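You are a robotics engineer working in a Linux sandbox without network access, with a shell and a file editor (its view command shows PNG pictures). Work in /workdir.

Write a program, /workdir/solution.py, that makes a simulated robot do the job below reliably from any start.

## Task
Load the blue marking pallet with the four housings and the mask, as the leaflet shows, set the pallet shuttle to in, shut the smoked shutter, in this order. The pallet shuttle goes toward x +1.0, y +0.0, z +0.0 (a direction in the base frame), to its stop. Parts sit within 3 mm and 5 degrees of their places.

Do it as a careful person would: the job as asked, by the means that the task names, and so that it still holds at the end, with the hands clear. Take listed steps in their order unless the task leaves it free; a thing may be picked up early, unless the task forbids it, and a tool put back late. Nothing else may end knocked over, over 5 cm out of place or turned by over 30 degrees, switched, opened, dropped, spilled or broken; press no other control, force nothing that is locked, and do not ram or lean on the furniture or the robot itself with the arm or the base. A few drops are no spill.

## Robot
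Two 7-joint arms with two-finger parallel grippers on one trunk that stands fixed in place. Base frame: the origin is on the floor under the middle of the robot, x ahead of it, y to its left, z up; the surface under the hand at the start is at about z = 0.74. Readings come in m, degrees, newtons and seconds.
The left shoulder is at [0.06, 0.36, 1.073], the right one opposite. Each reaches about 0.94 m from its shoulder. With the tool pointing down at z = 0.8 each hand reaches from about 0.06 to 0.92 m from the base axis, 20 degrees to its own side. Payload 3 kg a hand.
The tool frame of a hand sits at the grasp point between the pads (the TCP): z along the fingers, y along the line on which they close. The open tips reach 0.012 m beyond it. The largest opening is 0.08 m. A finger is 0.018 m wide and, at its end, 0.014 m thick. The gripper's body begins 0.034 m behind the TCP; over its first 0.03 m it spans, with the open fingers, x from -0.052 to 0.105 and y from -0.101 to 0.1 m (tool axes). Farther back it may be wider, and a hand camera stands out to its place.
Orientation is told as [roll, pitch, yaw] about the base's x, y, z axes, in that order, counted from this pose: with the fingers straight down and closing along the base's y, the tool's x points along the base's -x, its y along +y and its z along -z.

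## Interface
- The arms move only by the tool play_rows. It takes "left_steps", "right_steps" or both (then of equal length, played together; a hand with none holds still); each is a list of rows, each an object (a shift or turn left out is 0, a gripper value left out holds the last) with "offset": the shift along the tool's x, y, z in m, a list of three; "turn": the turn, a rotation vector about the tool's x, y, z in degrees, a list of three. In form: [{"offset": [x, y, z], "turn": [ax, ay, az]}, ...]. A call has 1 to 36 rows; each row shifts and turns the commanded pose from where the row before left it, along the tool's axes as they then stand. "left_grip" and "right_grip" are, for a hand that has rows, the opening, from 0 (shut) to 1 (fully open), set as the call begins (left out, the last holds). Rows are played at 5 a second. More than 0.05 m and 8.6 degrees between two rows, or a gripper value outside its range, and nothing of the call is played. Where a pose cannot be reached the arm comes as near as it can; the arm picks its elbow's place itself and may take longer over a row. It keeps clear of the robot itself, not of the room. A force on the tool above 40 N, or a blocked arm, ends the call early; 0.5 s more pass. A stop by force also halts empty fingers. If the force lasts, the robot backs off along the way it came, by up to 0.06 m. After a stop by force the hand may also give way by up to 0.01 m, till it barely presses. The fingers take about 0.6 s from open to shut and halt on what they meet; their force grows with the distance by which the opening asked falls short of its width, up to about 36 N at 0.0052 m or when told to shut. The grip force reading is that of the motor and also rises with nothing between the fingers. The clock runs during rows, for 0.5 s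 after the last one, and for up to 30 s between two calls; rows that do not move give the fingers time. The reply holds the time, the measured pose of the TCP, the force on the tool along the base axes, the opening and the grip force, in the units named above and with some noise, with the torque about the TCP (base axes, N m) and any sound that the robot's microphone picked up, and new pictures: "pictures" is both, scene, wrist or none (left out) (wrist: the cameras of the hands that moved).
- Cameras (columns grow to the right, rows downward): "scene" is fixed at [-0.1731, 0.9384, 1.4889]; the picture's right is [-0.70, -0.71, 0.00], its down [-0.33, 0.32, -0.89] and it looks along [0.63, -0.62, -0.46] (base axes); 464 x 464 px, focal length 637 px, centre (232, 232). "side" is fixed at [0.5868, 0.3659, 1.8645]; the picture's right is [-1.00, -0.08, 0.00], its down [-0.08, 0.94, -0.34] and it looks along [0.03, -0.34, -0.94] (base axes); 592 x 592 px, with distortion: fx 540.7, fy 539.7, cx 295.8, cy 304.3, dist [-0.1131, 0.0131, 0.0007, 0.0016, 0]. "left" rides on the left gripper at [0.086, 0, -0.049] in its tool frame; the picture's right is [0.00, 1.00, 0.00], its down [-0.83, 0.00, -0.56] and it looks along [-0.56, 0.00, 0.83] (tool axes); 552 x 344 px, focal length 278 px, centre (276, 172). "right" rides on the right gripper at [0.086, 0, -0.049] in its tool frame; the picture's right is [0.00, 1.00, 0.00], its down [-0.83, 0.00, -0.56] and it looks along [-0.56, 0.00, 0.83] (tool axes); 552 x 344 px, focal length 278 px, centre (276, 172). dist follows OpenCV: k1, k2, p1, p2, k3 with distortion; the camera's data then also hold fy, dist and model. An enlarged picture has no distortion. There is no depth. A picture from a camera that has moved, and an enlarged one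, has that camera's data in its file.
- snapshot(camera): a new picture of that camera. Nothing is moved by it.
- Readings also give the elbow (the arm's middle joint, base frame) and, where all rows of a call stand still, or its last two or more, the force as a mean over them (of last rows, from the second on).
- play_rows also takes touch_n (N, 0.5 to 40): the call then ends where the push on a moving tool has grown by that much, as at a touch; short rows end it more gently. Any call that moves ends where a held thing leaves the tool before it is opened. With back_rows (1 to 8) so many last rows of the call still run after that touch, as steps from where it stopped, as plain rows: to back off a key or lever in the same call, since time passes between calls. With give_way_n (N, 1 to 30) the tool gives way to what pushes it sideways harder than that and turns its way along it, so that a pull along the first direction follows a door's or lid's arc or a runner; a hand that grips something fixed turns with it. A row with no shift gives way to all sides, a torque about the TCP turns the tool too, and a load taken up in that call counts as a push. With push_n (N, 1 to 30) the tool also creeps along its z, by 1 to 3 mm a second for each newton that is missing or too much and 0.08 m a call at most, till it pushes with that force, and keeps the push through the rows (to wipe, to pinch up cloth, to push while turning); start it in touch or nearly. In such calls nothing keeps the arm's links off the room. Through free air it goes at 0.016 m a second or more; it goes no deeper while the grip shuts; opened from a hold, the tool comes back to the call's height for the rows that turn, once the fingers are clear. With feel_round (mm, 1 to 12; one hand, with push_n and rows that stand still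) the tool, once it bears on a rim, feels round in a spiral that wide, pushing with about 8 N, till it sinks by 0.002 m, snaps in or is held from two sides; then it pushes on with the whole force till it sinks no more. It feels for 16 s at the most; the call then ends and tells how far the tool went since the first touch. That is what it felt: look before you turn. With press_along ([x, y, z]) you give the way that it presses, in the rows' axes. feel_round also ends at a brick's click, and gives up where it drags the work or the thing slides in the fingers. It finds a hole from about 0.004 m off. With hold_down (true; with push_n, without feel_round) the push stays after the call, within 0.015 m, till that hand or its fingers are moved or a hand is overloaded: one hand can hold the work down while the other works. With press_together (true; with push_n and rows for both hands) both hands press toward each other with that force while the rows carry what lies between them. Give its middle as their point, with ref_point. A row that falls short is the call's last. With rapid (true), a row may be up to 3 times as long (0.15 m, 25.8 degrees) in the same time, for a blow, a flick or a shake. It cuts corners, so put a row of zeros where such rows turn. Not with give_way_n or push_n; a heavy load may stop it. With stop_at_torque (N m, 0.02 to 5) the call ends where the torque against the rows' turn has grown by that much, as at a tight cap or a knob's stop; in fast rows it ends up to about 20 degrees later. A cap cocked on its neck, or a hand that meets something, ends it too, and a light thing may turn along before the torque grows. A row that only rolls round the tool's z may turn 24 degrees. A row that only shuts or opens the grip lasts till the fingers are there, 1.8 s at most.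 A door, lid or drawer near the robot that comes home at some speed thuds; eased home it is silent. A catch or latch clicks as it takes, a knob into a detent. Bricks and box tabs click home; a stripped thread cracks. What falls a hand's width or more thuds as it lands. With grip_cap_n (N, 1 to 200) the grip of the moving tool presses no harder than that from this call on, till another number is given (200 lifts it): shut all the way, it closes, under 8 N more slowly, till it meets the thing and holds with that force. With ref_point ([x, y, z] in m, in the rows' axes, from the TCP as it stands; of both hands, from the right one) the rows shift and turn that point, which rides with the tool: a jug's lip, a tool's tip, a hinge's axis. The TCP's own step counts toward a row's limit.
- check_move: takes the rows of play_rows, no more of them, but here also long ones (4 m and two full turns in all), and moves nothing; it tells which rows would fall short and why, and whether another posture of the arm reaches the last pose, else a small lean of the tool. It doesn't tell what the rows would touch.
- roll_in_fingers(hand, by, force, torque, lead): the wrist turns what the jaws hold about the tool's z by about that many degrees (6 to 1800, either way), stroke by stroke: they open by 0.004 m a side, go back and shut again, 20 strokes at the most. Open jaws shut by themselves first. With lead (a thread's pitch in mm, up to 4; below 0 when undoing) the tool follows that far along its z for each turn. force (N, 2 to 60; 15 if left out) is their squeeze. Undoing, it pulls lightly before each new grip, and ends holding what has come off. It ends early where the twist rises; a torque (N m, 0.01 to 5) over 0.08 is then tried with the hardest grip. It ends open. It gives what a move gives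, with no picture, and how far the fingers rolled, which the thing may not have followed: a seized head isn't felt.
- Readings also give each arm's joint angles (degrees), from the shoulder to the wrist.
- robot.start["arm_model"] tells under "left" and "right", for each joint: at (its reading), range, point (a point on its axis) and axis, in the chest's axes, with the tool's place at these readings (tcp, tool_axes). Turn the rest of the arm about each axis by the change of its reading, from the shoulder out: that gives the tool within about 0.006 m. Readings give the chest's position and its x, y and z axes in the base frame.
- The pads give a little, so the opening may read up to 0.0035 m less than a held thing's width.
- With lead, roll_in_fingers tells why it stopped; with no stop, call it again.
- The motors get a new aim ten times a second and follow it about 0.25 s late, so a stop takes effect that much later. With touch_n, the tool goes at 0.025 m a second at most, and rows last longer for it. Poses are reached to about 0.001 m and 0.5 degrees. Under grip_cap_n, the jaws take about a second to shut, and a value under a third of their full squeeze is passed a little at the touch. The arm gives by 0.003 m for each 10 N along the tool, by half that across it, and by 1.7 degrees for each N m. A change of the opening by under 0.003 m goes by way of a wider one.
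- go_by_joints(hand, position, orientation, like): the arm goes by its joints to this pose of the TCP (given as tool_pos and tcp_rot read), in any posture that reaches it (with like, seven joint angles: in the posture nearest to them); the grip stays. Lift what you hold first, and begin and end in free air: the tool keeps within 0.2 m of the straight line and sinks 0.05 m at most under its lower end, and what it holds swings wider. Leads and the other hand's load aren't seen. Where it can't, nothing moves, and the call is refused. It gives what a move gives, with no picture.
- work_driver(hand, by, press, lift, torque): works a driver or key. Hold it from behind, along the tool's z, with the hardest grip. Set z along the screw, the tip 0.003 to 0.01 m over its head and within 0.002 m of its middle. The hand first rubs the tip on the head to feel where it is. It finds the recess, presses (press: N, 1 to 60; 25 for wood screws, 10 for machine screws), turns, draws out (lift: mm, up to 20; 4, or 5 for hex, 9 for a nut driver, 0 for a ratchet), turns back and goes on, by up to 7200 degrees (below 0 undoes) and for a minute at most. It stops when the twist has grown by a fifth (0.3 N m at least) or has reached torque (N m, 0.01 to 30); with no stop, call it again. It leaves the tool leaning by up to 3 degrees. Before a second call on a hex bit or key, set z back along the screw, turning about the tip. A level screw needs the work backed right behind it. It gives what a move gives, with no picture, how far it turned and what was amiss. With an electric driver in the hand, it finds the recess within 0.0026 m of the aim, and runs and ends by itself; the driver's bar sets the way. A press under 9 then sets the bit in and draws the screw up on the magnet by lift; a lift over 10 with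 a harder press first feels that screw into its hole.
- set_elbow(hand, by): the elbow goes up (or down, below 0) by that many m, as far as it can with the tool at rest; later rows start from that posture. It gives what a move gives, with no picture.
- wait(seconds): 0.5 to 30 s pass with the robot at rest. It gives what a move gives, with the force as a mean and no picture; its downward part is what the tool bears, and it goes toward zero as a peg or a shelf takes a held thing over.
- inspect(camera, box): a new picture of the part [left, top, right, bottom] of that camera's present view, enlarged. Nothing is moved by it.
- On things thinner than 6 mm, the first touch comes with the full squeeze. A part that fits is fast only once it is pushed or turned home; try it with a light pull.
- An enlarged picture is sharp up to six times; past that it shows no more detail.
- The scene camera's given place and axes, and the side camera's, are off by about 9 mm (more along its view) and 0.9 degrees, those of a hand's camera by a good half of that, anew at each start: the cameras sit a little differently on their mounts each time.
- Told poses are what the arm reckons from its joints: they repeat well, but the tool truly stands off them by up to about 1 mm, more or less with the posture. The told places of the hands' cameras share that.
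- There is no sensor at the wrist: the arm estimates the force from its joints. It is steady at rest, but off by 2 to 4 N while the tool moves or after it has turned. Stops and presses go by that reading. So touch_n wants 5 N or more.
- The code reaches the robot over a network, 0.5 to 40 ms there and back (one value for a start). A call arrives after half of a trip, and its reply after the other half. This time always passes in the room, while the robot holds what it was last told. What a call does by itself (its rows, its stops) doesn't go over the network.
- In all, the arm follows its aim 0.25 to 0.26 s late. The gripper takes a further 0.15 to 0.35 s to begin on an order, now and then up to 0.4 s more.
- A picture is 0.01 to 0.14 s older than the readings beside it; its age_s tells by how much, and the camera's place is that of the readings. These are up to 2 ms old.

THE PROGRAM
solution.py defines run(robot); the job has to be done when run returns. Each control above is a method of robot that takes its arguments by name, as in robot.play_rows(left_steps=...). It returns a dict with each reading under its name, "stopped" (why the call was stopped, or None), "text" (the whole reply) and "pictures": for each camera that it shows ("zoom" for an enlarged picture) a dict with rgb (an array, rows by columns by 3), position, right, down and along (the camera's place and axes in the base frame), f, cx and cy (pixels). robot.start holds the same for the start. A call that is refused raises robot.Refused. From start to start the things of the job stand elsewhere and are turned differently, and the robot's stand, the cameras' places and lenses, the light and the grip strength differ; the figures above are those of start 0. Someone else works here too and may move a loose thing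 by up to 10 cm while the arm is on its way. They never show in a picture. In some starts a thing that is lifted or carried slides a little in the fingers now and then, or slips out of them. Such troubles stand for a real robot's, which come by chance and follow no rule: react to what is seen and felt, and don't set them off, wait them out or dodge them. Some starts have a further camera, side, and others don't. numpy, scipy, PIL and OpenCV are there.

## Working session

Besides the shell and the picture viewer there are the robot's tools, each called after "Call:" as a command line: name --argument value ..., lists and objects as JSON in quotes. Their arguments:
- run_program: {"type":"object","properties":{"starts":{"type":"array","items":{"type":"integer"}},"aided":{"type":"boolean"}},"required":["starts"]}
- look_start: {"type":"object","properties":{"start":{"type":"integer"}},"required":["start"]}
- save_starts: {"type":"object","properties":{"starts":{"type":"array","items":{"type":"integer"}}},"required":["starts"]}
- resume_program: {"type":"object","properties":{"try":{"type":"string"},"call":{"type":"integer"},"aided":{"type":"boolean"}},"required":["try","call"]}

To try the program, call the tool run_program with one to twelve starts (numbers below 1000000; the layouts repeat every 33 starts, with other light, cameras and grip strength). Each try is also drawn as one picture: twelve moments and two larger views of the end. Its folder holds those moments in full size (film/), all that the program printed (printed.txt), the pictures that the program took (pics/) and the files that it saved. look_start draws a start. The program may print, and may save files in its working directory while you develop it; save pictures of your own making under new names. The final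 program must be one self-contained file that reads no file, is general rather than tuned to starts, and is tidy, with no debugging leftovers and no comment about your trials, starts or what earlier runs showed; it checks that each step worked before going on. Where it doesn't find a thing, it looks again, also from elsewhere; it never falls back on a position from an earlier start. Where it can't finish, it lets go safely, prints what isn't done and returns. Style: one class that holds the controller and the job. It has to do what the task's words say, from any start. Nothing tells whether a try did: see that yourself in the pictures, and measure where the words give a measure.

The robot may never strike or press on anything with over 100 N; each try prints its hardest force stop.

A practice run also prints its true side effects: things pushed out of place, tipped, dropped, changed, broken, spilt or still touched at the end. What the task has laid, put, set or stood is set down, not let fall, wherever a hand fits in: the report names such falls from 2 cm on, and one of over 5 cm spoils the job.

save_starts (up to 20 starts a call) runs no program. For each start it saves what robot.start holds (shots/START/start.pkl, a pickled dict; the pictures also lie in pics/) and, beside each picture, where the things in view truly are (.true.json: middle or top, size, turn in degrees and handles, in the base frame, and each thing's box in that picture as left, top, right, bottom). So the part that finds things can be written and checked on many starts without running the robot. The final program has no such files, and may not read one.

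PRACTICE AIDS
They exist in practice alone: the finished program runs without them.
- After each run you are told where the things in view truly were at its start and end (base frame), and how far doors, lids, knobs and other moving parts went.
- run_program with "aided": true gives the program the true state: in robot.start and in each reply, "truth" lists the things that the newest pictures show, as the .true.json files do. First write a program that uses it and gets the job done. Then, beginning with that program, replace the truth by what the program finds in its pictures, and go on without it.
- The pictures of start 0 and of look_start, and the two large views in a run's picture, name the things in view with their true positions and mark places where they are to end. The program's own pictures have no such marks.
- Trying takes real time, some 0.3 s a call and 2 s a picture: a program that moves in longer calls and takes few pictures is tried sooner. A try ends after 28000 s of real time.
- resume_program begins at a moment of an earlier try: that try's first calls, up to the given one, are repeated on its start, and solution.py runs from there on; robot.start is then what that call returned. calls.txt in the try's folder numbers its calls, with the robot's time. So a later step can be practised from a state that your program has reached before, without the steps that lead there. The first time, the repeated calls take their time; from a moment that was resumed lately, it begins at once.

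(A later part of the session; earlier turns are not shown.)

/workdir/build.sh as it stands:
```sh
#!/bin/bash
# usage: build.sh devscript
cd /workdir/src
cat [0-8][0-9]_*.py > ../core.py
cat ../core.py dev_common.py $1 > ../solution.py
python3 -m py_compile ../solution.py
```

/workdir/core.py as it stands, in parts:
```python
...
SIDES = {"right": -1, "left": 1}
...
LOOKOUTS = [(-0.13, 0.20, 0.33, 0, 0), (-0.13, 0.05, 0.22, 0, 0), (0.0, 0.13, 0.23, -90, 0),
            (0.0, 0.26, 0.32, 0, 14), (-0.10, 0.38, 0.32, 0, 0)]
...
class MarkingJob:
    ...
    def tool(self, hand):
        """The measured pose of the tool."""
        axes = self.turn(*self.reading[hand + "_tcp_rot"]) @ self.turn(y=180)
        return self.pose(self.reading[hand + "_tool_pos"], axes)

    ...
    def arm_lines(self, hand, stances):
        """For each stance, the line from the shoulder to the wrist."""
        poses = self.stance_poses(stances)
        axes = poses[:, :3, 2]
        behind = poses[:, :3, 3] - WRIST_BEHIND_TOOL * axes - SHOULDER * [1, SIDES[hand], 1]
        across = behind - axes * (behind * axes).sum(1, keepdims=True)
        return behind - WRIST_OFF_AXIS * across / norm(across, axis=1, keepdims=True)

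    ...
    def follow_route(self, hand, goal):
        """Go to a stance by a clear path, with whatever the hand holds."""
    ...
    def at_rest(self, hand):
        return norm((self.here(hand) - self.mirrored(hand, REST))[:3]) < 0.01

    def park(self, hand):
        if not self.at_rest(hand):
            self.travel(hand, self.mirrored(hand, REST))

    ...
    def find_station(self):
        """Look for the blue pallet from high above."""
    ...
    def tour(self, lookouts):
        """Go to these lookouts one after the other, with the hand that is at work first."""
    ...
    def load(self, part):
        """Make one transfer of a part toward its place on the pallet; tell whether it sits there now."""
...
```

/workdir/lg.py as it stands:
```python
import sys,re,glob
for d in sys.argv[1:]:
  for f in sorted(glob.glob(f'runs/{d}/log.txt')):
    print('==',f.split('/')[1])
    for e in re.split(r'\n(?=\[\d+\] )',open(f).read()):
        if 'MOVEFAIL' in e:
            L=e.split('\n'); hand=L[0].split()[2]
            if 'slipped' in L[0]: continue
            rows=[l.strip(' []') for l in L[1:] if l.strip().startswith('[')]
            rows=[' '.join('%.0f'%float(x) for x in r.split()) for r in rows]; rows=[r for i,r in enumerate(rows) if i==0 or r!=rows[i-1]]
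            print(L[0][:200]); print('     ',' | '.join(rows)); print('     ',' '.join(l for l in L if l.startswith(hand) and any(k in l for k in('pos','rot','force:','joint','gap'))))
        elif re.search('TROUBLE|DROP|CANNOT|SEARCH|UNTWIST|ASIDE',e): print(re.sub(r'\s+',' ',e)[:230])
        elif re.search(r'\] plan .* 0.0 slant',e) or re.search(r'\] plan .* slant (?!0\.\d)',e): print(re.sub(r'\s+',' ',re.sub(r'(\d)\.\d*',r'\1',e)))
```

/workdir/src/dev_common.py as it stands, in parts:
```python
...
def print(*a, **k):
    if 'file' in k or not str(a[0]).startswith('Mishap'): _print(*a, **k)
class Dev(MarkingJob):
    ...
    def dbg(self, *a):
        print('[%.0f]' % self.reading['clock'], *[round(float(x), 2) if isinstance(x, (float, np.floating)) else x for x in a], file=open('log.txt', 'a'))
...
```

```bash
cd /workdir && python3 lg.py 016_start6 016_start12 016_start13 | cut -c1-175
```

```text
== 016_start6
[118] DROP silver housing [-35.79 39.09 71.09]
[118] TROUBLE (dropped)
[193] UNTWIST left [-99.4, -2.9, 98.0, 108.1, 3.3, 71.8, -2.6]
[197] UNTWISTED left [-53.2, -0.4, 53.2, 108.6, 0.2, 71.7, -0.3] None
[213] SEARCH holes [ 0. -0.8 -0.14 -0.08]
[213] SEARCH silver housing guess [535.66 14.21 769.24] found [531.09 17.47 767.92] tilt 149.18 mark 0.58 [56, 57, 58, 59, 60]
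[213] plan silver housing right [530 23 782 78 -1 -6] [474 -85 768 180 45 0 ] 0 slant 149 103
[272] UNTWIST left [-91.5, -9.4, 87.2, 108.5, 9.8, 72.5, -7.0]
[275] UNTWISTED left [-28.2, -0.1, 28.2, 108.4, 0.0, 71.7, 0.0] None
[278] SEARCH holes [ 0.04 0.11 -0.07 -0.16]
[278] SEARCH silver housing guess [489.69 -85.74 761.96] found [481.56 -87.28 759.57] tilt 90.13 mark 0.57 [62, 63, 64, 65, 66]
[290] plan silver housing right [482 -87 782 180 -10 -0] [471 -85 774 180 45 0 ] 0 slant 90 35
[324] UNTWIST right [81.0, 40.0, -100.9, 107.1, 39.8, 83.5, -28.1]
[328] UNTWISTED right [8.4, -0.3, -8.4, 108.6, -0.2, 71.5, -0.1] None
[352] UNTWIST left [-98.6, 2.9, 99.9, 109.1, -3.1, 71.3, 2.4]
[356] UNTWISTED left [-30.6, -0.3, 30.6, 108.6, 0.2, 71.5, 0.0] None
[359] SEARCH holes [ 0. 2.27 -0.1 -0.18]
[359] SEARCH silver housing guess [489.69 -85.74 760.48] found [478.96 -86.01 750.96] tilt 1.53 mark 0.68 [68, 69, 70, 71, 72]
[371] plan silver housing right [478 -85 763 89 1 -0] [634 6 794 89 0 0 ] 0 slant 1 0
[426] DROP black housing [-68.83 70.21 75.2 ]
[426] TROUBLE (dropped)
[443] UNTWIST left [-101.3, 0.4, 101.4, 108.5, -0.5, 71.6, 0.1]
[447] UNTWISTED left [-101.1, 0.6, 101.5, 108.4, -0.7, 71.7, 0.4] None
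[453] UNTWIST left [-97.5, 2.2, 98.3, 108.7, -2.3, 71.4, 1.7]
[457] UNTWISTED left [-68.6, 0.2, 68.7, 108.2, -0.2, 72.1, 0.3] None
[506] UNTWIST left [-97.2, -31.6, 82.2, 107.0, 32.0, 79.3, -23.0]
[509] UNTWISTED left [-9.9, -0.2, 9.9, 108.4, 0.0, 71.8, 0.2] None
[531] SEARCH holes [-0.06 0.16 -0.92 0. ]
[531] SEARCH black housing guess [556.96 89.6 759.82] found [555.41 88.78 761.71] tilt 81.16 mark 0.68 [101, 102, 103, 104, 105]
[541] plan black housing left [555 86 776 -5 8 8] [482 64 773 -0 -20 0 ] 0 slant 81 90
[585] SEARCH holes [ 0.08 -0.16 -0.92 0. ]
[585] SEARCH black housing guess [489.69 64.26 760.39] found [497.09 64.71 751.43] tilt 88.63 mark 0.61 [107, 108, 109, 110, 111]
[596] plan black housing left [497 65 766 -90 -8 -0] [ 477 64 765 -180 45 0 ] 0 slant 88 35
[645] SEARCH holes [ 0. 1.57 -0.14 -0.06]
[645] SEARCH black housing guess [489.69 64.26 755.89] found [480.1 63.85 750.93] tilt 0.57 mark 0.63 [113, 114, 115, 116, 117]
[696] MOVEFAIL left the left hand fell short of its aim 
      635 -45 837 -90 20 -0 | 605 -45 837 -90 20 -0 | 360 520 1120 0 0 0
      left_tcp_rot: [-0.4, -0.1, 0.3] left_force: [-2.5, 0.6, -0.2] left_mean force: [-2.43, 0.57, -0.22] left_finger_gap: 0.056 left_grip_force: 0.0 left_joint angles: [14.2,
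[696] TROUBLE the left hand fell short of its aim
[715] UNTWIST right [-95.7, -25.2, 84.2, 107.3, 25.3, 77.2, -18.1]
[719] UNTWISTED right [-9.3, -0.3, 9.3, 108.7, 0.0, 71.5, -0.1] None
[724] SEARCH holes [ 0. 2. -0.22 0. ]
[724] SEARCH gold housing guess [ 603.27 -223.67 751.01] found [ 605.26 -222.78 752.62] tilt 1.06 mark 0.68 [124, 125, 126, 127, 128]
[724] plan gold housing right [ 604 -223 766 22 -11 -0] [634 -58 795 89 -10 0 ] 0 slant 1 0
[746] DROP gold housing [-64.21 -9.73 72.73]
[746] TROUBLE (dropped)
[829] SEARCH holes [ 0.27 -0.13 0. -0.92]
[829] SEARCH gold housing guess [566.58 -39.71 761.42] found [565.12 -40.31 760.82] tilt 89.66 mark 0.52 [151, 152, 153, 154, 155]
[829] TROUBLE no hand can bring the gold housing to its place
[862] UNTWIST right [-93.5, -12.8, 87.8, 108.0, 13.4, 73.3, -9.5]
[865] UNTWISTED right [-16.5, -0.1, 16.5, 108.4, -0.1, 71.8, 0.0] None
[921] SEARCH holes [ 0.26 -0.11 0. -0.88]
[921] SEARCH gold housing guess [563.98 -40.62 761.27] found [565.04 -40.55 761.01] tilt 88.68 mark 0.51 [177, 178, 179, 180, 181]
[921] TROUBLE no hand can bring the gold housing to its place
[979] UNTWIST right [-89.2, -9.9, 84.8, 108.8, 10.4, 72.2, -7.5]
[982] UNTWISTED right [-17.5, -0.2, 17.4, 108.6, 0.0, 71.6, -0.2] None
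[1010] SEARCH holes [ 0.28 -0.13 -0.96 0. ]
[1010] SEARCH gold housing guess [566.52 -40.02 761.85] found [565.15 -40.24 760.38] tilt 88.27 mark 0.53 [203, 204, 205, 206, 207]
[1010] TROUBLE no hand can bring the gold housing to its place
[1028] UNTWIST left [-107.9, 1.2, 108.6, 109.0, -1.8, 71.3, 1.2]
[1031] UNTWISTED left [-107.8, 0.2, 107.9, 108.3, -0.4, 71.9, 0.1] None
[1038] UNTWIST left [-101.5, 2.1, 102.2, 109.0, -1.8, 71.1, 1.5]
[1042] UNTWISTED left [-88.3, 1.0, 88.7, 108.2, -1.3, 72.0, 1.0] None
[1045] UNTWIST left [-90.6, -10.6, 85.9, 108.6, 11.4, 72.4, -8.4]
[1048] UNTWISTED left [-18.0, -0.2, 18.0, 108.5, 0.1, 71.6, 0.0] None
[1118] SEARCH holes [ 0.26 -0.14 0. -0.94]
[1118] SEARCH gold housing guess [566.51 -40.04 760.73] found [565.24 -40.28 760.47] tilt 88.87 mark 0.51 [229, 230, 231, 232, 233]
[1118] TROUBLE no hand can bring the gold housing to its place
[1132] UNTWIST right [-109.6, 1.3, 110.1, 109.1, -1.2, 71.3, 1.0]
[1136] UNTWISTED right [-109.3, 0.4, 109.5, 108.4, -0.3, 71.6, 0.3] None
[1142] UNTWIST right [-102.8, 1.3, 103.3, 108.7, -1.2, 71.6, 1.0]
[1146] UNTWISTED right [-103.5, 0.6, 103.7, 108.5, -0.5, 71.7, 0.4] None
[1149] UNTWIST right [-98.0, 0.8, 98.3, 108.4, -0.9, 71.9, 0.5]
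[1152] UNTWISTED right [-77.8, -0.1, 77.7, 108.2, 0.0, 72.0, -0.1] None
[1170] UNTWIST left [-97.2, -30.0, 83.2, 106.9, 30.3, 78.7, -21.7]
[1174] UNTWISTED left [-8.2, -0.1, 8.1, 108.5, 0.2, 71.5, 0.0] None
[1204] UNTWIST right [-98.5, -35.3, 81.4, 106.5, 35.2, 81.4, -25.0]
[1208] UNTWISTED right [-10.4, -0.2, 10.4, 108.6, 0.1, 71.5, 0.2] None
[1231] SEARCH holes [ 0.28 -0.13 0. -0.92]
[1231] SEARCH gold housing guess [565.55 -40.26 762.8 ] found [565.59 -40.53 760.59] tilt 90.52 mark 0.52 [255, 256, 257, 258, 259]
[1231] TROUBLE no hand can bring the gold housing to its place
[1307] UNTWIST left [-88.5, 13.0, 94.2, 108.6, -13.8, 73.1, 9.9]
[1310] UNTWISTED left [-12.9, 0.0, 12.9, 108.3, 0.0, 72.1, -0.3] None
[1323] SEARCH holes [ 0.3 -0.13 -0.86 0. ]
[1323] SEARCH gold housing guess [563.75 -40.67 760.88] found [565.28 -40.12 759.88] tilt 88.74 mark 0.54 [281, 282, 283, 284, 285]
[1323] TROUBLE no hand can bring the gold housing to its place
[1340] UNTWIST right [-95.2, -25.0, 83.7, 107.8, 25.4, 76.6, -18.7]
[1343] UNTWISTED right [-8.3, -0.4, 8.3, 108.8, 0.2, 71.3, 0.0] None
[1409] SEARCH holes [ 0.25 -0.15 -0.88 0. ]
[1409] SEARCH gold housing guess [567.77 -41.37 760.69] found [565.24 -40.33 760.47] tilt 89.35 mark 0.5 [307, 308, 309, 310, 311]
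[1409] TROUBLE no hand can bring the gold housing to its place
[1430] UNTWIST left [-95.8, -25.4, 84.2, 107.5, 25.9, 76.7, -18.6]
[1433] UNTWISTED left [-9.4, -0.3, 9.3, 108.6, 0.1, 71.5, -0.3] None
[1500] SEARCH holes [ 0.29 -0.14 -0.9 0. ]
[1500] SEARCH gold housing guess [568.42 -42.21 759.25] found [565.25 -40.3 760.68] tilt 89.71 mark 0.52 [333, 334, 335, 336, 337]
[1500] TROUBLE no hand can bring the gold housing to its place
[1514] UNTWIST right [-103.8, 0.8, 104.0, 108.7, -0.9, 71.8, 0.3]
[1518] UNTWISTED right [-103.7, 0.0, 103.8, 108.2, -0.1, 72.1, -0.2] None
[1524] UNTWIST right [-100.8, 0.8, 100.9, 108.5, -0.8, 71.5, 0.8]
[1528] UNTWISTED right [-64.1, -0.5, 63.9, 108.5, 0.4, 71.8, -0.4] None
[1558] UNTWIST left [-96.5, -25.5, 84.8, 106.9, 25.7, 77.2, -18.2]
[1562] UNTWISTED left [-8.2, -0.2, 8.2, 108.5, 0.2, 71.6, 0.0] None
[1580] UNTWIST right [-97.3, -29.7, 83.1, 106.9, 30.1, 78.9, -21.5]
[1583] UNTWISTED right [-5.1, 0.0, 5.1, 108.3, 0.0, 71.9, 0.1] None
[1606] SEARCH holes [ 0.27 -0.15 0. -0.92]
[1606] SEARCH gold housing guess [563.28 -38.81 761.55] found [565.44 -40.47 760.9 ] tilt 88.42 mark 0.52 [359, 360, 361, 362, 363]
[1606] TROUBLE no hand can bring the gold housing to its place
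[1682] UNTWIST left [-87.4, 13.8, 93.5, 108.3, -14.5, 73.4, 10.4]
[1685] UNTWISTED left [-19.4, -0.2, 19.4, 108.4, -0.1, 71.8, 0.2] None
[1698] SEARCH holes [ 0.27 -0.16 0. -0.94]
[1698] SEARCH gold housing guess [566.6 -39.7 762.07] found [564.96 -40.64 761.12] tilt 89.25 mark 0.51 [385, 386, 387, 388, 389]
[1698] TROUBLE no hand can bring the gold housing to its place
== 016_start12
[85] DROP red housing [-70.08 38.5 53.43]
[85] TROUBLE (dropped)
[170] SEARCH holes [ 0. 1.77 -0.11 -0.12]
[170] SEARCH red housing guess [611.89 78.02 759.64] found [612.83 77.71 759.01] tilt 0.39 mark 0.55 [53, 54, 55, 56, 57]
[183] plan red housing left [601 86 774 -37 0 0] [526 115 766 0 -0 0 ] 0 slant 0 0
[219] TROUBLE the red housing slipped out of the fingers
[251] UNTWIST right [-101.8, 1.3, 102.2, 108.9, -1.3, 71.3, 0.8]
[255] UNTWISTED right [-92.3, 0.2, 92.4, 108.3, -0.2, 71.9, 0.1] None
[258] SEARCH holes [ 0. 1.93 -0.14 -0.2 ]
[258] SEARCH red housing guess [535.86 117.61 751.01] found [537.04 117.53 750.59] tilt 0.64 mark 0.69 [67, 68, 69, 70, 71]
[272] UNTWIST right [-86.9, 16.2, 94.1, 108.1, -16.6, 73.7, 12.2]
[276] UNTWISTED right [-18.2, 0.0, 18.2, 108.2, 0.0, 72.0, -0.2] None
[369] DROP black housing [-31.8 116.49 62.15]
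[369] TROUBLE (dropped)
[422] SEARCH holes [ 0. 1.69 -0.07 -0.14]
[422] SEARCH black housing guess [652.85 162.8 750.99] found [652.86 153.23 759.96] tilt 1.21 mark 0.6 [92, 93, 94, 95, 96]
[422] plan black housing left [653 153 772 -86 -0 -1 ] [684 22 794 -90 -0 -0 ] 0 slant 1 0
[493] TROUBLE the gold housing slipped out of the fingers
[538] SEARCH holes [ 0. 1.54 -0.5 0. ]
[538] SEARCH gold housing guess [ 743.94 -151.19 751.01] found [ 743.37 -151.48 751.82] tilt 1.59 mark 0.7 [110, 111, 112, 113, 114]
[538] plan gold housing right [ 741 -151 766 -9 -21 1] [685 -10 797 89 -20 -0 ] 0 slant 1 0
[556] TROUBLE the gold housing slipped out of the fingers
[598] SEARCH holes [ 0. 0.21 0. -0.91]
[598] SEARCH gold housing guess [ 717.43 -143.79 751. ] found [ 716.14 -144.45 752.22] tilt 91.77 mark 0.66 [126, 127, 128, 129, 130]
[598] plan gold housing right [ 715 -144 765 -4 -1 0] [530 170 765 180 45 0 ] 0 slant 91 45
[656] SEARCH holes [ 0. 2.02 -0.11 -0.01]
[656] SEARCH gold housing guess [540.32 170.06 756.26] found [529.76 170.94 751.2 ] tilt 4.44 mark 0.56 [132, 133, 134, 135, 136]
[656] plan gold housing left [ 528 170 763 -179 4 -0] [685 -8 794 -90 0 0 ] 0 slant 4 0
[685] DROP gold housing [ -0.32 128.26 68.23]
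[685] TROUBLE (dropped)
[707] SEARCH holes [ 0. -0.89 -0.32 0. ]
[707] SEARCH gold housing guess [669.99 220.11 751. ] found [670.34 219.77 751.44] tilt 177.95 mark 0.66 [141, 142, 143, 144, 145]
[717] plan gold housing left [669 220 765 -51 -11 1] [ 529 115 771 -180 45 0 ] 0 slant 177 125
[761] MOVEFAIL left the left hand fell short of its aim 
      555 240 1111 0 -0 0 | 360 520 1120 0 0 0
      left_tcp_rot: [0.6, -0.1, 0.3] left_force: [6.7, -1.7, 3.5] left_mean force: [6.76, -2.03, 3.6] left_finger_gap: 0.0799 left_grip_force: 0.0 left_joint angles: [112.2, 4
[761] TROUBLE the left hand fell short of its aim
[764] UNTWIST left [86.7, 17.9, -94.7, 107.9, 18.5, 74.1, -13.4]
[767] UNTWISTED left [14.3, -0.3, -14.3, 108.7, 0.1, 71.4, 0.0] None
[787] SEARCH holes [ 0. -0.92 -0.08 -0.2 ]
[787] SEARCH gold housing guess [555.75 117.8 750.99] found [555.94 116.94 750.39] tilt 178.41 mark 0.67 [153, 154, 155, 156, 157]
[796] plan gold housing left [558 116 766 0 31 1] [529 115 774 0 -20 0 ] 0 slant 178 128
[840] SEARCH holes [ 0. -0.94 -0.15 -0.2 ]
[840] SEARCH gold housing guess [540.32 115.06 762.53] found [553.98 116.17 750.58] tilt 177.93 mark 0.66 [159, 160, 161, 162, 163]
[850] plan gold housing left [554 116 764 -91 -7 -0] [540 -45 764 -90 45 0 ] 0 slant 177 125
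[898] UNTWIST right [-98.3, -37.6, 80.5, 107.3, 37.6, 82.1, -26.5]
[901] UNTWISTED right [-10.0, -0.1, 10.1, 108.4, 0.0, 71.8, 0.1] None
[908] SEARCH holes [ 0.19 -0.12 -0.94 0. ]
[908] SEARCH gold housing guess [540.32 -34.94 756.14] found [537.77 -41.15 751.51] tilt 88.43 mark 0.63 [165, 166, 167, 168, 169]
[908] plan gold housing right [537 -41 765 89 -1 -0] [540 -39 767 90 -20 0 ] 0 slant 88 70
[959] SEARCH holes [-0.11 0.16 0. -0.91]
[959] SEARCH gold housing guess [540.32 -34.94 755.04] found [542.59 -32.99 751.38] tilt 90.0 mark 0.64 [171, 172, 173, 174, 175]
[968] plan gold housing right [542 -32 764 92 0 -0] [540 -39 767 90 -20 0 ] 0 slant 90 70
[1012] SEARCH holes [ 0.18 -0.12 -0.97 0. ]
[1012] SEARCH gold housing guess [540.32 -34.94 755.04] found [541.05 -31.21 751.94] tilt 89.81 mark 0.65 [177, 178, 179, 180, 181]
[1022] plan gold housing right [540 -31 765 90 -0 -0] [540 -39 767 90 -20 0 ] 0 slant 89 70
[1068] SEARCH holes [ 0.17 -0.12 -0.99 0. ]
[1068] SEARCH gold housing guess [540.32 -34.94 755.04] found [542.37 -31.01 751.64] tilt 88.59 mark 0.65 [183, 184, 185, 186, 187]
[1068] plan gold housing left [542 -32 766 -90 11 1] [540 -44 767 -90 45 0 ] 0 slant 88 55
== 016_start13
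[74] TROUBLE the red housing is not where it was seen
[103] SEARCH holes [ 0. 1.9 -0.22 -0.04]
[103] SEARCH red housing guess [628.18 163.16 751.02] found [629.67 163.88 751.22] tilt 3.5 mark 0.67 [34, 35, 36, 37, 38]
[114] plan red housing left [ 629 164 765 -118 -6 1] [684 38 795 -90 -10 0 ] 0 slant 3 0
[133] DROP red housing [-42.46 5.18 51.08]
[133] TROUBLE (dropped)
[224] SEARCH holes [ 0.11 -0.14 0. -0.81]
[224] SEARCH red housing guess [573.53 23.09 760.45] found [572.69 24.27 757.84] tilt 86.78 mark 0.54 [73, 74, 75, 76, 77]
[224] plan red housing right [567 25 772 104 23 -18] [676 179 769 180 45 0 ] 0 slant 86 65
[279] SEARCH holes [ 0. -0.39 -0.8 0. ]
[279] SEARCH red housing guess [684.53 179.29 755.52] found [688.75 174.98 751.8 ] tilt 88.99 mark 0.67 [79, 80, 81, 82, 83]
[279] plan red housing left [ 688 175 765 -180 1 0] [539 -95 765 -90 45 0 ] 0 slant 88 45
[308] TROUBLE the red housing slipped out of the fingers
[339] SEARCH holes [ 0. 1.95 -0.24 -0.13]
[339] SEARCH red housing guess [536.01 -96.43 751.01] found [537.96 -95.38 751.54] tilt 0.81 mark 0.66 [92, 93, 94, 95, 96]
[430] TROUBLE the black housing slipped out of the fingers
[462] SEARCH holes [ 0. 1.6 -0.15 -0.01]
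[462] SEARCH black housing guess [536.7 91.88 751.01] found [538.48 92.77 750.93] tilt 2.5 mark 0.57 [108, 109, 110, 111, 112]
[472] plan black housing left [ 536 92 765 -183 22 -1] [684 -29 796 -90 20 0 ] 0 slant 2 0
[483] UNTWIST left [96.6, -26.8, -84.1, 107.0, -27.3, 77.6, 19.9]
[487] UNTWISTED left [8.4, -0.1, -8.3, 108.4, 0.0, 71.8, -0.1] None
[544] DROP gold housing [ -38.62 -112.05 55.39]
[544] TROUBLE (dropped)
[589] SEARCH holes [ 0. -0.85 -0.19 -0.04]
[589] SEARCH gold housing guess [ 655.77 -166.91 751.01] found [ 654.85 -167.15 751.05] tilt 177.98 mark 0.66 [125, 126, 127, 128, 129]
[589] plan gold housing right [ 654 -167 765 31 -8 1] [528 64 771 180 45 0 ] 0 slant 177 125
[648] SEARCH holes [ 0. -0.93 -0.12 -0.19]
[648] SEARCH gold housing guess [539.53 64.29 762.69] found [551.31 63.35 750.25] tilt 179.38 mark 0.6 [131, 132, 133, 134, 135]
[648] plan gold housing left [ 547 63 765 -180 45 -0] [526 64 772 0 -20 0 ] 0 slant 179 115
[704] SEARCH holes [-0. 0.13 -0.1 -0.19]
[704] SEARCH gold housing guess [539.53 64.29 762.77] found [531.96 63.08 759.43] tilt 88.81 mark 0.51 [137, 138, 139, 140, 141]
[717] UNTWIST right [-84.6, 17.0, 92.0, 107.8, -17.2, 74.5, 12.1]
[720] UNTWISTED right [-17.0, -0.3, 17.0, 108.6, -0.1, 71.5, -0.2] None
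[722] plan gold housing left [ 532 62 782 -179 -8 -0] [ 521 64 774 -180 45 0 ] 0 slant 88 35
[738] TROUBLE the gold housing slipped out of the fingers
[769] SEARCH holes [ 0. -0.9 -0.13 -0.2 ]
[769] SEARCH gold housing guess [563.57 63.56 751. ] found [565.82 64.58 754.98] tilt 167.04 mark 0.63 [148, 149, 150, 151, 152]
[778] plan gold housing left [ 563 64 768 -171 2 -0] [ 528 64 771 -180 45 0 ] 0 slant 167 125
[789] UNTWIST left [91.7, -13.4, -85.9, 108.8, -13.7, 72.4, 10.0]
[792] UNTWISTED left [15.5, 0.0, -15.4, 108.2, -0.2, 71.9, 0.2] None
[809] TROUBLE the gold housing slipped out of the fingers
[846] UNTWIST right [-105.9, 0.0, 106.0, 108.6, 0.2, 71.6, 0.0]
[850] UNTWISTED right [-105.9, 0.3, 105.9, 108.4, -0.1, 71.9, 0.0] None
[857] UNTWIST right [-100.0, 1.7, 100.7, 108.8, -1.7, 71.2, 1.6]
[860] UNTWISTED right [-90.7, 0.0, 90.8, 108.2, -0.2, 71.9, 0.4] None
[870] UNTWIST right [-90.1, -4.9, 88.0, 108.4, 5.1, 71.9, -3.4]
[873] UNTWISTED right [-23.7, -0.3, 23.7, 108.6, 0.0, 71.7, -0.1] None
[891] SEARCH holes [ 0.11 -0.09 0. -0.89]
[891] SEARCH gold housing guess [550.17 93.7 751. ] found [549.53 92.36 751.76] tilt 90.97 mark 0.62 [171, 172, 173, 174, 175]
[891] plan gold housing left [549 91 766 -76 10 1] [539 71 769 -90 -20 0 ] 0 slant 90 60
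[942] SEARCH holes [ 0.13 -0.15 0. -0.93]
[942] SEARCH gold housing guess [539.53 64.29 755.89] found [539.38 58.2 752.21] tilt 91.51 mark 0.61 [177, 178, 179, 180, 181]
[953] UNTWIST right [-87.1, 12.5, 92.8, 108.1, -13.1, 72.8, 9.7]
[956] UNTWISTED right [-16.4, -0.2, 16.3, 108.5, 0.0, 71.6, -0.1] None
[959] plan gold housing left [538 57 765 -90 1 1] [539 68 767 -90 -20 0 ] 0 slant 91 70
[1004] SEARCH holes [ 0.12 -0.14 0. -0.94]
[1004] SEARCH gold housing guess [539.53 64.29 755.04] found [538.33 61.83 751.73] tilt 90.39 mark 0.61 [183, 184, 185, 186, 187]
[1004] TROUBLE no hand can bring the gold housing to its place
[1085] UNTWIST right [-85.9, 17.2, 93.5, 108.0, -17.9, 74.0, 13.1]
[1089] UNTWISTED right [-15.9, -0.1, 15.9, 108.4, 0.1, 71.7, -0.1] None
[1102] SEARCH holes [ 0.12 -0.15 0. -0.94]
[1102] SEARCH gold housing guess [538.45 60.5 761.35] found [538.38 61.91 751.84] tilt 90.65 mark 0.6 [219, 220, 221, 222, 223]
[1102] plan gold housing left [537 61 765 -90 0 2] [539 68 767 -90 -20 0 ] 0 slant 90 70
[1152] SEARCH holes [ 0. -0.97 -0.16 0.16]
[1152] SEARCH gold housing guess [539.53 64.29 755.04] found [538.93 63.35 752.81] tilt 91.86 mark 0.6 [225, 226, 227, 228, 229]
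[1161] plan gold housing left [538 62 766 -90 1 1] [539 68 767 -90 -20 0 ] 0 slant 91 70
[1208] UNTWIST right [-94.2, 2.2, 95.1, 108.8, -2.6, 71.3, 2.1]
[1212] UNTWISTED right [-93.6, 0.1, 93.8, 108.3, -0.3, 71.9, 0.1] None
[1215] SEARCH holes [ 0. -0.97 -0.15 0.13]
[1215] SEARCH gold housing guess [539.53 64.29 755.04] found [537.58 62.53 752.93] tilt 91.47 mark 0.58 [231, 232, 233, 234, 235]
[1226] UNTWIST right [-87.1, 17.2, 94.7, 108.3, -17.8, 73.8, 13.3]
[1230] UNTWISTED right [-8.9, -0.3, 8.9, 108.6, 0.0, 71.6, -0.2] None
[1233] plan gold housing left [537 62 766 -90 1 0] [539 68 767 -90 -20 0 ] 0 slant 91 70
[1240] UNTWIST left [94.2, -18.8, -86.0, 108.2, -19.6, 74.3, 14.0]
[1244] UNTWISTED left [11.5, -0.2, -11.5, 108.4, -0.1, 71.8, 0.1] None
[1288] SEARCH holes [ 0.11 -0.14 0. -0.92]
[1288] SEARCH gold housing guess [539.53 64.29 755.04] found [540.63 61.25 751.45] tilt 90.25 mark 0.6 [237, 238, 239, 240, 241]
[1298] plan gold housing left [540 61 764 -90 0 0] [539 68 767 -90 -20 0 ] 0 slant 90 70
```

```bash
cd /workdir && cat > j1.py <<'E'
import re,glob,numpy as np,sys
from core import *
J=MarkingJob
rows=[]
for f in sorted(glob.glob('runs/01[3-6]_*/log.txt')):
    prev={}
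    for l in open(f):
        m=re.match(r'\[(\d+)\]\s+j (\w+) \[(.*?)\] \[(.*?)\]',l)
        if m:
            h=m[2]; st=np.array(m[3].split(),float)*[.001,.001,.001,1,1,1]; q=np.array(m[4].split(','),float)
            w=J.arm_lines(J,h,st)[0]; r=np.hypot(*w[:2]); d=norm(w)
            j2=90-np.degrees(np.arctan2(w[2],r))-np.degrees(np.arccos(np.clip((.3266**2+d*d-.393**2)/(2*.3266*d),-1,1)))-14.6
            b=np.degrees(np.arctan2(w[1],w[0]))
            rows.append((f,m[1],h,st,q,j2,b,prev.get(h))); prev[h]=(j2,q,b,st)
np.set_printoptions(suppress=True,precision=0,linewidth=200)
print(len(rows))
a=np.array([(r[5],r[4][2],r[4][1],SIDES[r[2]]) for r in rows])
for lo in range(-50,80,10):
    s=a[(a[:,0]>=lo)&(a[:,0]<lo+10)]
    if len(s): print(lo,len(s),'j3 pct',np.percentile(s[:,1]*s[:,3],[0,5,25,50,75,95,100]),'|j3|>100: %d'%(abs(s[:,1])>100).sum())
print('flips')
n=0
for r in rows:
    if r[7] and abs(r[4][2])>100 and abs(r[7][1][2])<100:
        n+=1
        if n<40: print(r[2][0],r[7][3]*[1e3,1e3,1e3,1,1,1],'j2p %.0f'%r[7][0],r[7][1][:3],'->',r[3]*[1e3,1e3,1e3,1,1,1],'j2p %.0f'%r[5],r[4][:3])
print(n)
E
python3 j1.py; python3 - <<'E'
import pickle,numpy as np
s=pickle.load(open('/workdir/shots/0/start.pkl','rb'))
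for j in s['arm_model']['left']['joints'] if isinstance(s['arm_model']['left'],dict) and 'joints' in s['arm_model']['left'] else [s['arm_model']['left']]: print(j)
for j in s['arm_model']['right']['joints']: print(j['range'],end=' ')
E
```

```text
1647
-50 49 j3 pct [-51. -50. -22.  -8.   6.  34.  42.] |j3|>100: 0
-40 234 j3 pct [-139.  -53.  -28.   -7.   12.   37.  134.] |j3|>100: 11
-30 23 j3 pct [-8.  0.  5. 14. 23. 68. 70.] |j3|>100: 0
-20 180 j3 pct [-127.  -67.  -28.   -8.   21.   54.  128.] |j3|>100: 5
-10 295 j3 pct [-127. -103.  -62.  -18.    6.   86.  109.] |j3|>100: 24
0 191 j3 pct [-119.  -96.  -35.   -8.   32.   99.  124.] |j3|>100: 14
10 312 j3 pct [-133. -105.  -36.  -10.   33.  121.  136.] |j3|>100: 46
20 229 j3 pct [-138. -114.  -34.  -17.    3.   35.  133.] |j3|>100: 18
30 100 j3 pct [-137.  -80.  -34.  -11.   12.   53.  128.] |j3|>100: 6
40 23 j3 pct [-163. -142.  -24.  -13.   -0.   12.   31.] |j3|>100: 2
50 7 j3 pct [-32. -29. -22. -16. -13.   7.  16.] |j3|>100: 0
60 4 j3 pct [-10. -10. -10.  -4.   3.   7.   8.] |j3|>100: 0
flips
l [ 555.  140. 1000.    0.   -0.    0.] j2p 4 [-77. -21.  98.] -> [ 685.  220. 1010.  -90.   -0.    0.] j2p 19 [-123.  -28.  129.]
l [ 685.  220. 1010.  -90.   -0.    0.] j2p 19 [-41.  36.  65.] -> [ 360.  520. 1120.    0.   -0.    0.] j2p -40 [-145.   62.  134.]
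r [ 555. -110. 1110.    0.   -0.    0.] j2p -0 [-67. -24.  85.] -> [ 555.   40. 1000.    0.   -0.    0.] j2p 19 [-85. -39. 113.]
l [ 585.  470. 1100.    0.   -0.    0.] j2p -3 [-71.  -6.  58.] -> [ 555.  140. 1000.    0.   -0.    0.] j2p 4 [-83. -15. 104.]
l [ 360.  520. 1120.    0.   -0.    0.] j2p -40 [-71. -49.  34.] -> [605.  64. 821. -55.   7.   2.] j2p 35 [-105.  -52.  128.]
l [ 555.  140. 1000.    0.   -0.    0.] j2p 4 [-76. -33.  94.] -> [ 685.  220. 1010.  -90.   -0.    0.] j2p 19 [-119.  -32.  123.]
r [ 685.  -40. 1010.   90.   -0.    0.] j2p 30 [-15.  47.  60.] -> [ 360. -520. 1120.    0.   -0.    0.] j2p -40 [-144.   64.  134.]
l [540.  10. 810. -90.  45.   0.] j2p 49 [ 88.  68. -56.] -> [ 555.  290. 1110.    0.   -0.    0.] j2p -10 [ 103.   41. -110.]
l [ 685.  220. 1010.  -90.   -0.    0.] j2p 19 [ 66.  38. -66.] -> [ 360.  520. 1120.    0.   -0.    0.] j2p -40 [  98.   55. -139.]
r [ 555. -110. 1110.    0.   -0.    0.] j2p -0 [-69. -30.  84.] -> [ 555.   40. 1000.    0.   -0.    0.] j2p 19 [-84. -42. 109.]
l [ 685.  350. 1100.    0.   14.    0.] j2p 23 [ 51.  54. -85.] -> [ 585.  470. 1100.    0.   -0.    0.] j2p -3 [  70.   51. -104.]
l [ 685.  350. 1100.    0.   14.    0.] j2p 23 [ 51.  60. -90.] -> [ 585.  470. 1100.    0.   -0.    0.] j2p -3 [  67.   59. -106.]
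r [ 360. -520. 1120.    0.   -0.    0.] j2p -40 [-51. -43.  19.] -> [ 555.   40. 1000.    0.   -0.    0.] j2p 19 [-87. -37. 116.]
r [ 360. -520. 1120.    0.   -0.    0.] j2p -40 [-47. -41.  16.] -> [ 555.  -10. 1001.    0.   -0.    0.] j2p 14 [-88. -27. 117.]
r [ 685.  -90. 1011.   90.   -0.    0.] j2p 26 [-25.  46.  66.] -> [ 360. -520. 1120.    0.   -0.    0.] j2p -40 [-144.   64.  134.]
l [ 685.  170. 1011.  -90.   -0.    0.] j2p 21 [ 66.  35. -60.] -> [ 555.  240. 1111.    0.   -0.    0.] j2p -8 [ 109.   39. -110.]
r [ 555.  -10. 1001.    0.   -0.    0.] j2p 14 [-78. -47.  99.] -> [ 685.  -90. 1011.   90.   -0.    0.] j2p 26 [-110.  -42.  120.]
l [ 360.  520. 1120.    0.   -0.    0.] j2p -40 [ 37. -64. -46.] -> [ 536.   93.  806. -183.   22.   -1.] j2p 26 [ 142.  -56. -114.]
r [ 685. -141. 1010.   90.   -0.    0.] j2p 23 [-30.  40.  63.] -> [ 360. -520. 1120.    0.   -0.    0.] j2p -40 [-144.   63.  133.]
l [ 360.  520. 1120.    0.   -0.    0.] j2p -40 [ 30. -59. -44.] -> [ 564.   64.  809. -171.    3.   -0.] j2p 30 [ 151.  -59. -117.]
r [ 555. -211. 1110.    0.   -0.    0.] j2p -7 [-54. -18.  65.] -> [ 555.  -61. 1000.    0.   -0.    0.] j2p 9 [-85. -23. 112.]
r [ 685. -141. 1010.   90.   -0.    0.] j2p 23 [-31.  41.  64.] -> [ 360. -520. 1120.    0.   -0.    0.] j2p -40 [-145.   63.  134.]
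r [ 685. -141. 1010.   90.   -0.    0.] j2p 23 [-31.  42.  65.] -> [ 360. -520. 1120.    0.   -0.    0.] j2p -40 [-144.   64.  134.]
r [ 360. -520. 1120.    0.   -0.    0.] j2p -40 [-51. -42.  19.] -> [ 555.  -61. 1000.    0.   -0.    0.] j2p 9 [-85. -24. 111.]
r [ 685. -141. 1010.   90.   -0.    0.] j2p 23 [-33.  44.  68.] -> [ 360. -520. 1120.    0.   -0.    0.] j2p -40 [-144.   64.  134.]
l [ 360.  520. 1120.    0.   -0.    0.] j2p -40 [ 30. -58. -44.] -> [537.  62. 806. -91.   1.   1.] j2p 28 [ 155.  -50. -122.]
r [ 360. -520. 1120.    0.   -0.    0.] j2p -40 [ 17. -50. -36.] -> [ 493. -305.  804.  153.    2.    1.] j2p 15 [ 118.  -35. -119.]
r [ 620. -360. 1140.    0.   -0.    0.] j2p -0 [ 74.   0. -75.] -> [ 493. -305.  804.  153.    2.    1.] j2p 15 [ 122.  -31. -123.]
r [ 360. -520. 1120.    0.   -0.    0.] j2p -40 [ 26. -55. -41.] -> [ 596. -214.  805.   61.  -10.   -0.] j2p 27 [ 142.  -41. -133.]
r [ 360. -520. 1120.    0.   -0.    0.] j2p -40 [ 32. -61. -44.] -> [ 635. -141. 1010.   90.   -0.    0.] j2p 15 [ 139.  -37. -107.]
l [ 360.  520. 1120.    0.   -0.    0.] j2p -40 [ 34. -62. -45.] -> [ 476.   64.  822. -180.    0.   -0.] j2p 20 [ 142.  -60. -108.]
r [ 360. -520. 1120.    0.   -0.    0.] j2p -40 [-45. -41.  13.] -> [500. -11. 827.   0. -25.   0.] j2p 25 [-90. -35. 138.]
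l [ 485.  170. 1010.  -90.   -0.    0.] j2p -10 [-57. -43.  75.] -> [ 476.    9.  844. -139.    1.   -1.] j2p 21 [-77. -44. 118.]
r [ 360. -520. 1120.    0.   -0.    0.] j2p -40 [ 36. -64. -47.] -> [339. -35. 805.  90. -10.  -1.] j2p 15 [ 163.  -29. -129.]
r [ 360. -520. 1120.    0.   -0.    0.] j2p -40 [-81. -54.  41.] -> [402.  78. 822.  11.  -0.  -8.] j2p 27 [-57. -80. 101.]
l [ 360.  520. 1120.    0.   -0.    0.] j2p -40 [ 20. -52. -38.] -> [350.  40. 827.   0. -25.   0.] j2p 13 [-39. -56. 113.]
l [ 535.  369. 1100.    0.   -0.    0.] j2p -14 [-50. -19.  45.] -> [ 505.   39. 1000.    0.   -0.    0.] j2p 5 [-74. -15. 108.]
l [ 360.  520. 1120.    0.   -0.    0.] j2p -40 [-48. -42.  16.] -> [ 505.   39. 1000.    0.   -0.    0.] j2p 5 [-70. -20. 103.]
r [ 505.  -61. 1000.    0.   -0.    0.] j2p 3 [115.  56. -95.] -> [ 620. -360. 1140.    0.   -0.    0.] j2p -0 [  81.   40. -101.]
56
{'at': [3.92, -30.21, 4.71, 136.16, 2.48, 73.95, 7.31], 'range': [[-164.0, 164.0], [-99.0, 99.0], [-164.0, 164.0], [6.0, 174.0], [-164.0, 164.0], [-33.0, 179.0], [-209.0, 119.0]], 'point': [[0.06, 0.36, 0.0], [0.06, 0.36, 0.0], [-0.0986, 0.3709, 0.2731], [-0.0282, 0.3593, 0.3145], [0.36, 0.3059, 0.2877], [0.36, 0.3059, 0.2877], [0.4473, 0.2946, 0.1808]], 'axis': [[0.0, 0.0, -1.0], [0.0684, 0.9977, 0.0], [0.502, -0.0344, -0.8642], [0.1389, 0.9894, 0.0413], [-0.9534, 0.1223, 0.2759], [0.1272, 0.9919, -0.0002], [-0.0005, 0.0003, 1.0]], 'slides': [False, False, False, False, False, False, False], 'tcp': [0.4474, 0.2946, 0.0808], 'tool_axes': [[-1.0, 0.0, -0.0005], [0.0, 1.0, -0.0003], [0.0005, -0.0003, -1.0]]}Traceback (most recent call last):
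  File "<stdin>", line 4, in <module>
KeyError: 'joints'
```

View /workdir/start0/pics/000_side.png

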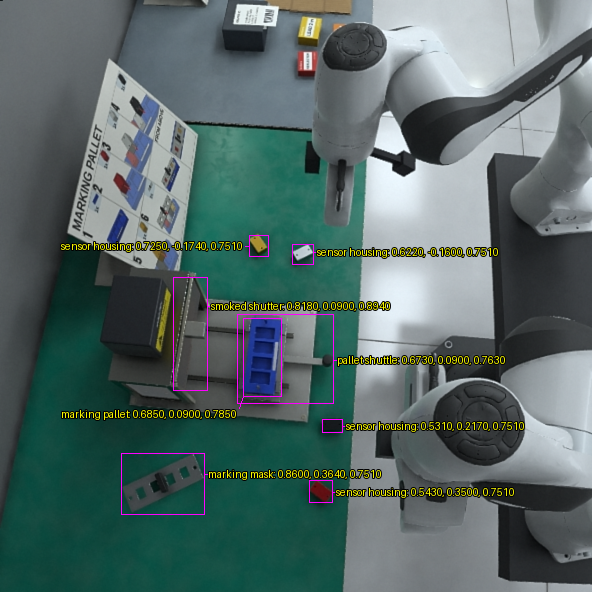

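View /workdir/start0/pics/000_scene.png

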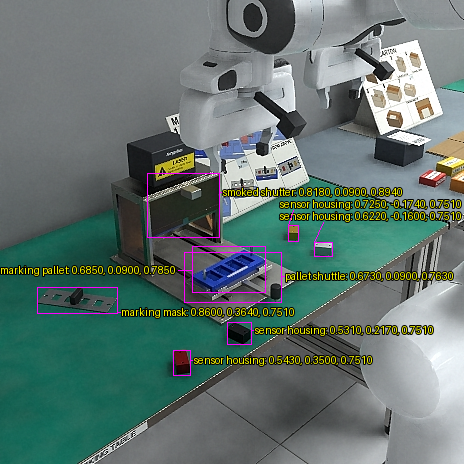

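```bash
cd /workdir && cat > src/dev_elbow.py <<'E'
class Elb(Dev):
    def travel(self, hand, goal):
        self.follow_route(hand, goal)
        q = self.reading[hand + '_joint angles']; t = self.reading['clock']; e = self.reading[hand + '_elbow']; p = self.tool(hand)
        if MODE == 1 or self.at_rest(hand):
            self.reading = self.robot.set_elbow(hand=hand, by=0.3)
            self.dbg('ELB', hand[0], np.round(goal * [1000, 1000, 1000, 1, 1, 1])[:5], np.round(q[:3]), np.round(self.reading[hand + '_joint angles'][:3]), 'dz %.0f' % (1000 * (self.reading[hand + '_elbow'][2] - e[2])), 't %.1f' % (self.reading['clock'] - t), 'tool %.1f' % (1000 * norm((self.tool(hand) - p)[:3, 3])), self.reading['stopped'])
            if not hasattr(self, 'shown'): self.shown = 1; print(self.reading['text'][:400])
        else:
            self.dbg('ELB', hand[0], np.round(goal * [1000, 1000, 1000, 1, 1, 1])[:5], np.round(q[:3]))
MODE = 1
def run(robot):
    global MODE
    j = Elb(robot)
    try:
        j.find_station()
        for MODE in (1, 0):
            for _ in j.tour(list(itertools.product(SIDES, LOOKOUTS))): pass
            j.park('left'); j.park('right')
    except Exception:
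        traceback.print_exc()
E
./build.sh dev_elbow.py
```

```text
(no output)
```

Call:
run_program --starts '[6]'

```text
start 6: the program ran to its end; ended at 111 s after 64 calls; force stops 0; side effects: none; picture: runs/017_start6/film.png
truly, at the start (base frame, m): sensor housing middle [0.639, 0.282, 0.751], turned -43.0 degrees; sensor housing middle [0.475, -0.052, 0.751], turned 23.0 degrees; sensor housing middle [0.489, 0.074, 0.751], turned 135.0 degrees; sensor housing middle [0.606, -0.223, 0.751], turned -158.0 degrees; marking mask middle [0.711, 0.177, 0.751], turned -172.0 degrees; pallet shuttle middle [0.623, -0.01, 0.763], slid to 0.0 (shut 0.0, open 0.195); smoked shutter middle [0.768, -0.01, 0.894], slid to 0.0846 (shut 0.0, open 0.085); marking pallet middle [0.635, -0.01, 0.785], turned -90.0 degrees
truly, at the end (base frame, m): sensor housing middle [0.639, 0.282, 0.751], turned -43.0 degrees; sensor housing middle [0.475, -0.052, 0.751], turned 23.0 degrees; sensor housing middle [0.489, 0.074, 0.751], turned 135.0 degrees; sensor housing middle [0.606, -0.223, 0.751], turned -158.0 degrees; marking mask middle [0.711, 0.177, 0.751], turned -172.0 degrees; pallet shuttle middle [0.623, -0.01, 0.763], slid to 0.0 (shut 0.0, open 0.195); smoked shutter middle [0.768, -0.01, 0.894], slid to 0.0846 (shut 0.0, open 0.085)
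truly, parts that move: pallet shuttle slides from 0 (shut) to 195 (open) mm: 0 at the start, 0 to 0 on the way, 0 at the end; smoked shutter slides from 0 (shut) to 85 (open) mm: 84.6 at the start, 84.6 to 84.6 on the way, 84.6 at the end
clock: 16.6
left_tool_pos: [0.3594, 0.5206, 1.1197]
left_tcp_rot: [0.0, -0.1, 0.0]
left_force: [1.7, -0.6, -1.4]
left_torque: [0.12, 0.05, 0.0]
left_finger_gap: 0.08
left_grip_force: 0.0
left_joint angles: [-7.8, -41.8, -16.9, 147.8, -11.7, 72.9, -17.1]
left_elbow: [-0.0939, 0.363, 1.3607]
right_tool_pos: [0.6051, -0.0269, 0.8902]
right_tcp_rot: [-0.2, -0.1, -0.1]
right_force: [1.3, -0.4, -0.3]
ri
```

```bash
cd /workdir && grep ELB runs/017_start6/log.txt | sed 's/  */ /g' | cut -c1-150; tail -3 runs/017_start6/printed.txt
```

```text
[17] ELB r [605. -26. 890. 0. 0.] [16. 30. 17.] [16. 30. 17.] dz 0 t 0.8 tool 0.3 None
[21] ELB r [585. -56. 890. 90. 0.] [-1. 28. 33.] [ 7. 26. 24.] dz 4 t 1.0 tool 0.7 None
[25] ELB r [585. -26. 890. 0. -22.] [ 44. 22. -12.] [ 44. 22. -12.] dz 0 t 0.8 tool 0.1 None
[29] ELB r [ 505. -209. 1110. 0. 0.] [ 30. -16. -10.] [ 30. -16. -10.] dz -0 t 0.8 tool 0.4 None
[31] ELB r [ 505. -59. 1000. 0. 0.] [36. 3. -2.] [36. 3. -2.] dz 1 t 0.8 tool 0.3 None
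[35] ELB r [ 635. -139. 1010. 90. 0.] [25. 15. -4.] [25. 15. -4.] dz 0 t 0.8 tool 0.2 None
[39] ELB r [ 635. -269. 1100. 0. 14.] [ 22. 14. -16.] [ 22. 14. -16.] dz 0 t 0.8 tool 0.2 None
[42] ELB r [ 535. -389. 1100. 0. 0.] [ 17. -14. -20.] [ 17. -14. -20.] dz 0 t 0.8 tool 0.4 None
[45] ELB r [ 360. -520. 1120. -0. 0.] [ 4. -45. -27.] [-11. -41. -14.] dz 15 t 1.2 tool 0.9 None
[50] ELB l [615. -9. 890. 0. 0.] [23. 33. 12.] [23. 33. 12.] dz 0 t 0.8 tool 0.0 None
[55] ELB l [595. 21. 890. -90. 0.] [ 6. 31. 28.] [18. 28. 16.] dz 5 t 1.1 tool 0.4 None
[59] ELB l [595. -9. 890. 0. -22.] [ 53. 27. -18.] [ 53. 27. -18.] dz 0 t 0.8 tool 0.0 None
[63] ELB l [ 505. 189. 1110. 0. 0.] [ 44. -15. -21.] [ 44. -15. -21.] dz 0 t 0.7 tool 0.4 None
[65] ELB l [ 505. 39. 1000. 0. 0.] [ 49. 5. -14.] [ 49. 5. -14.] dz 0 t 0.8 tool 0.4 None
[69] ELB l [ 635. 119. 1010. -90. 0.] [ 35. 16. -13.] [ 35. 16. -13.] dz 0 t 0.8 tool 0.6 None
[73] ELB l [ 635. 249. 1100. 0. 14.] [ 32. 16. -25.] [ 32. 16. -25.] dz 0 t 0.8 tool 0.2 None
[76] ELB l [ 535. 369. 1100. 0. 0.] [ 31. -16. -30.] [ 31. -16. -30.] dz 0 t 0.8 tool 0.5 None
[80] ELB l [ 360. 520. 1120. 0. 0.] [ 13. -49. -33.] [-26. -40. -2.] dz 34 t 1.6 tool 0.4 None
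[82] ELB l [ 505. 189. 1110. 0. 0.] [-12. -16. 30.]
[85] ELB l [ 505. 39. 1000. 0. 0.] [-5. 6. 42.]
[88] ELB l [ 635. 119. 1010. -90. 0.] [-19. 22. 46.]
[91] ELB l [ 635. 249. 1100. 0. 14.] [-17. 16. 31.]
[93] ELB l [ 535. 369. 1100. 0. 0.] [-29. -15. 26.]
[96] ELB l [ 360. 520. 1120. 0. 0.] [-35. -40. 6.] [-35. -40. 6.] dz 1 t 0.9 tool 0.4 None
[98] ELB r [ 505. -211. 1110. 0. 0.] [ 5. -16. 13.]
[100] ELB r [ 505. -61. 1000. 0. 0.] [11. 3. 22.]
[103] ELB r [ 635. -141. 1010. 90. 0.] [ 0. 16. 22.]
[107] ELB r [ 635. -271. 1100. 0. 14.] [-0. 14. 9.]
[109] ELB r [ 535. -391. 1100. 0. 0.] [ -7. -14. 3.]
[112] ELB r [ 360. -520. 1120. -0. 0.] [-17. -40. -9.] [-17. -40. -9.] dz 0 t 0.8 tool 0.2 None
right_tcp_rot: [-0.2, -0.1, -0.1]
right_force: [1.3, -0.4, -0.3]
ri
```

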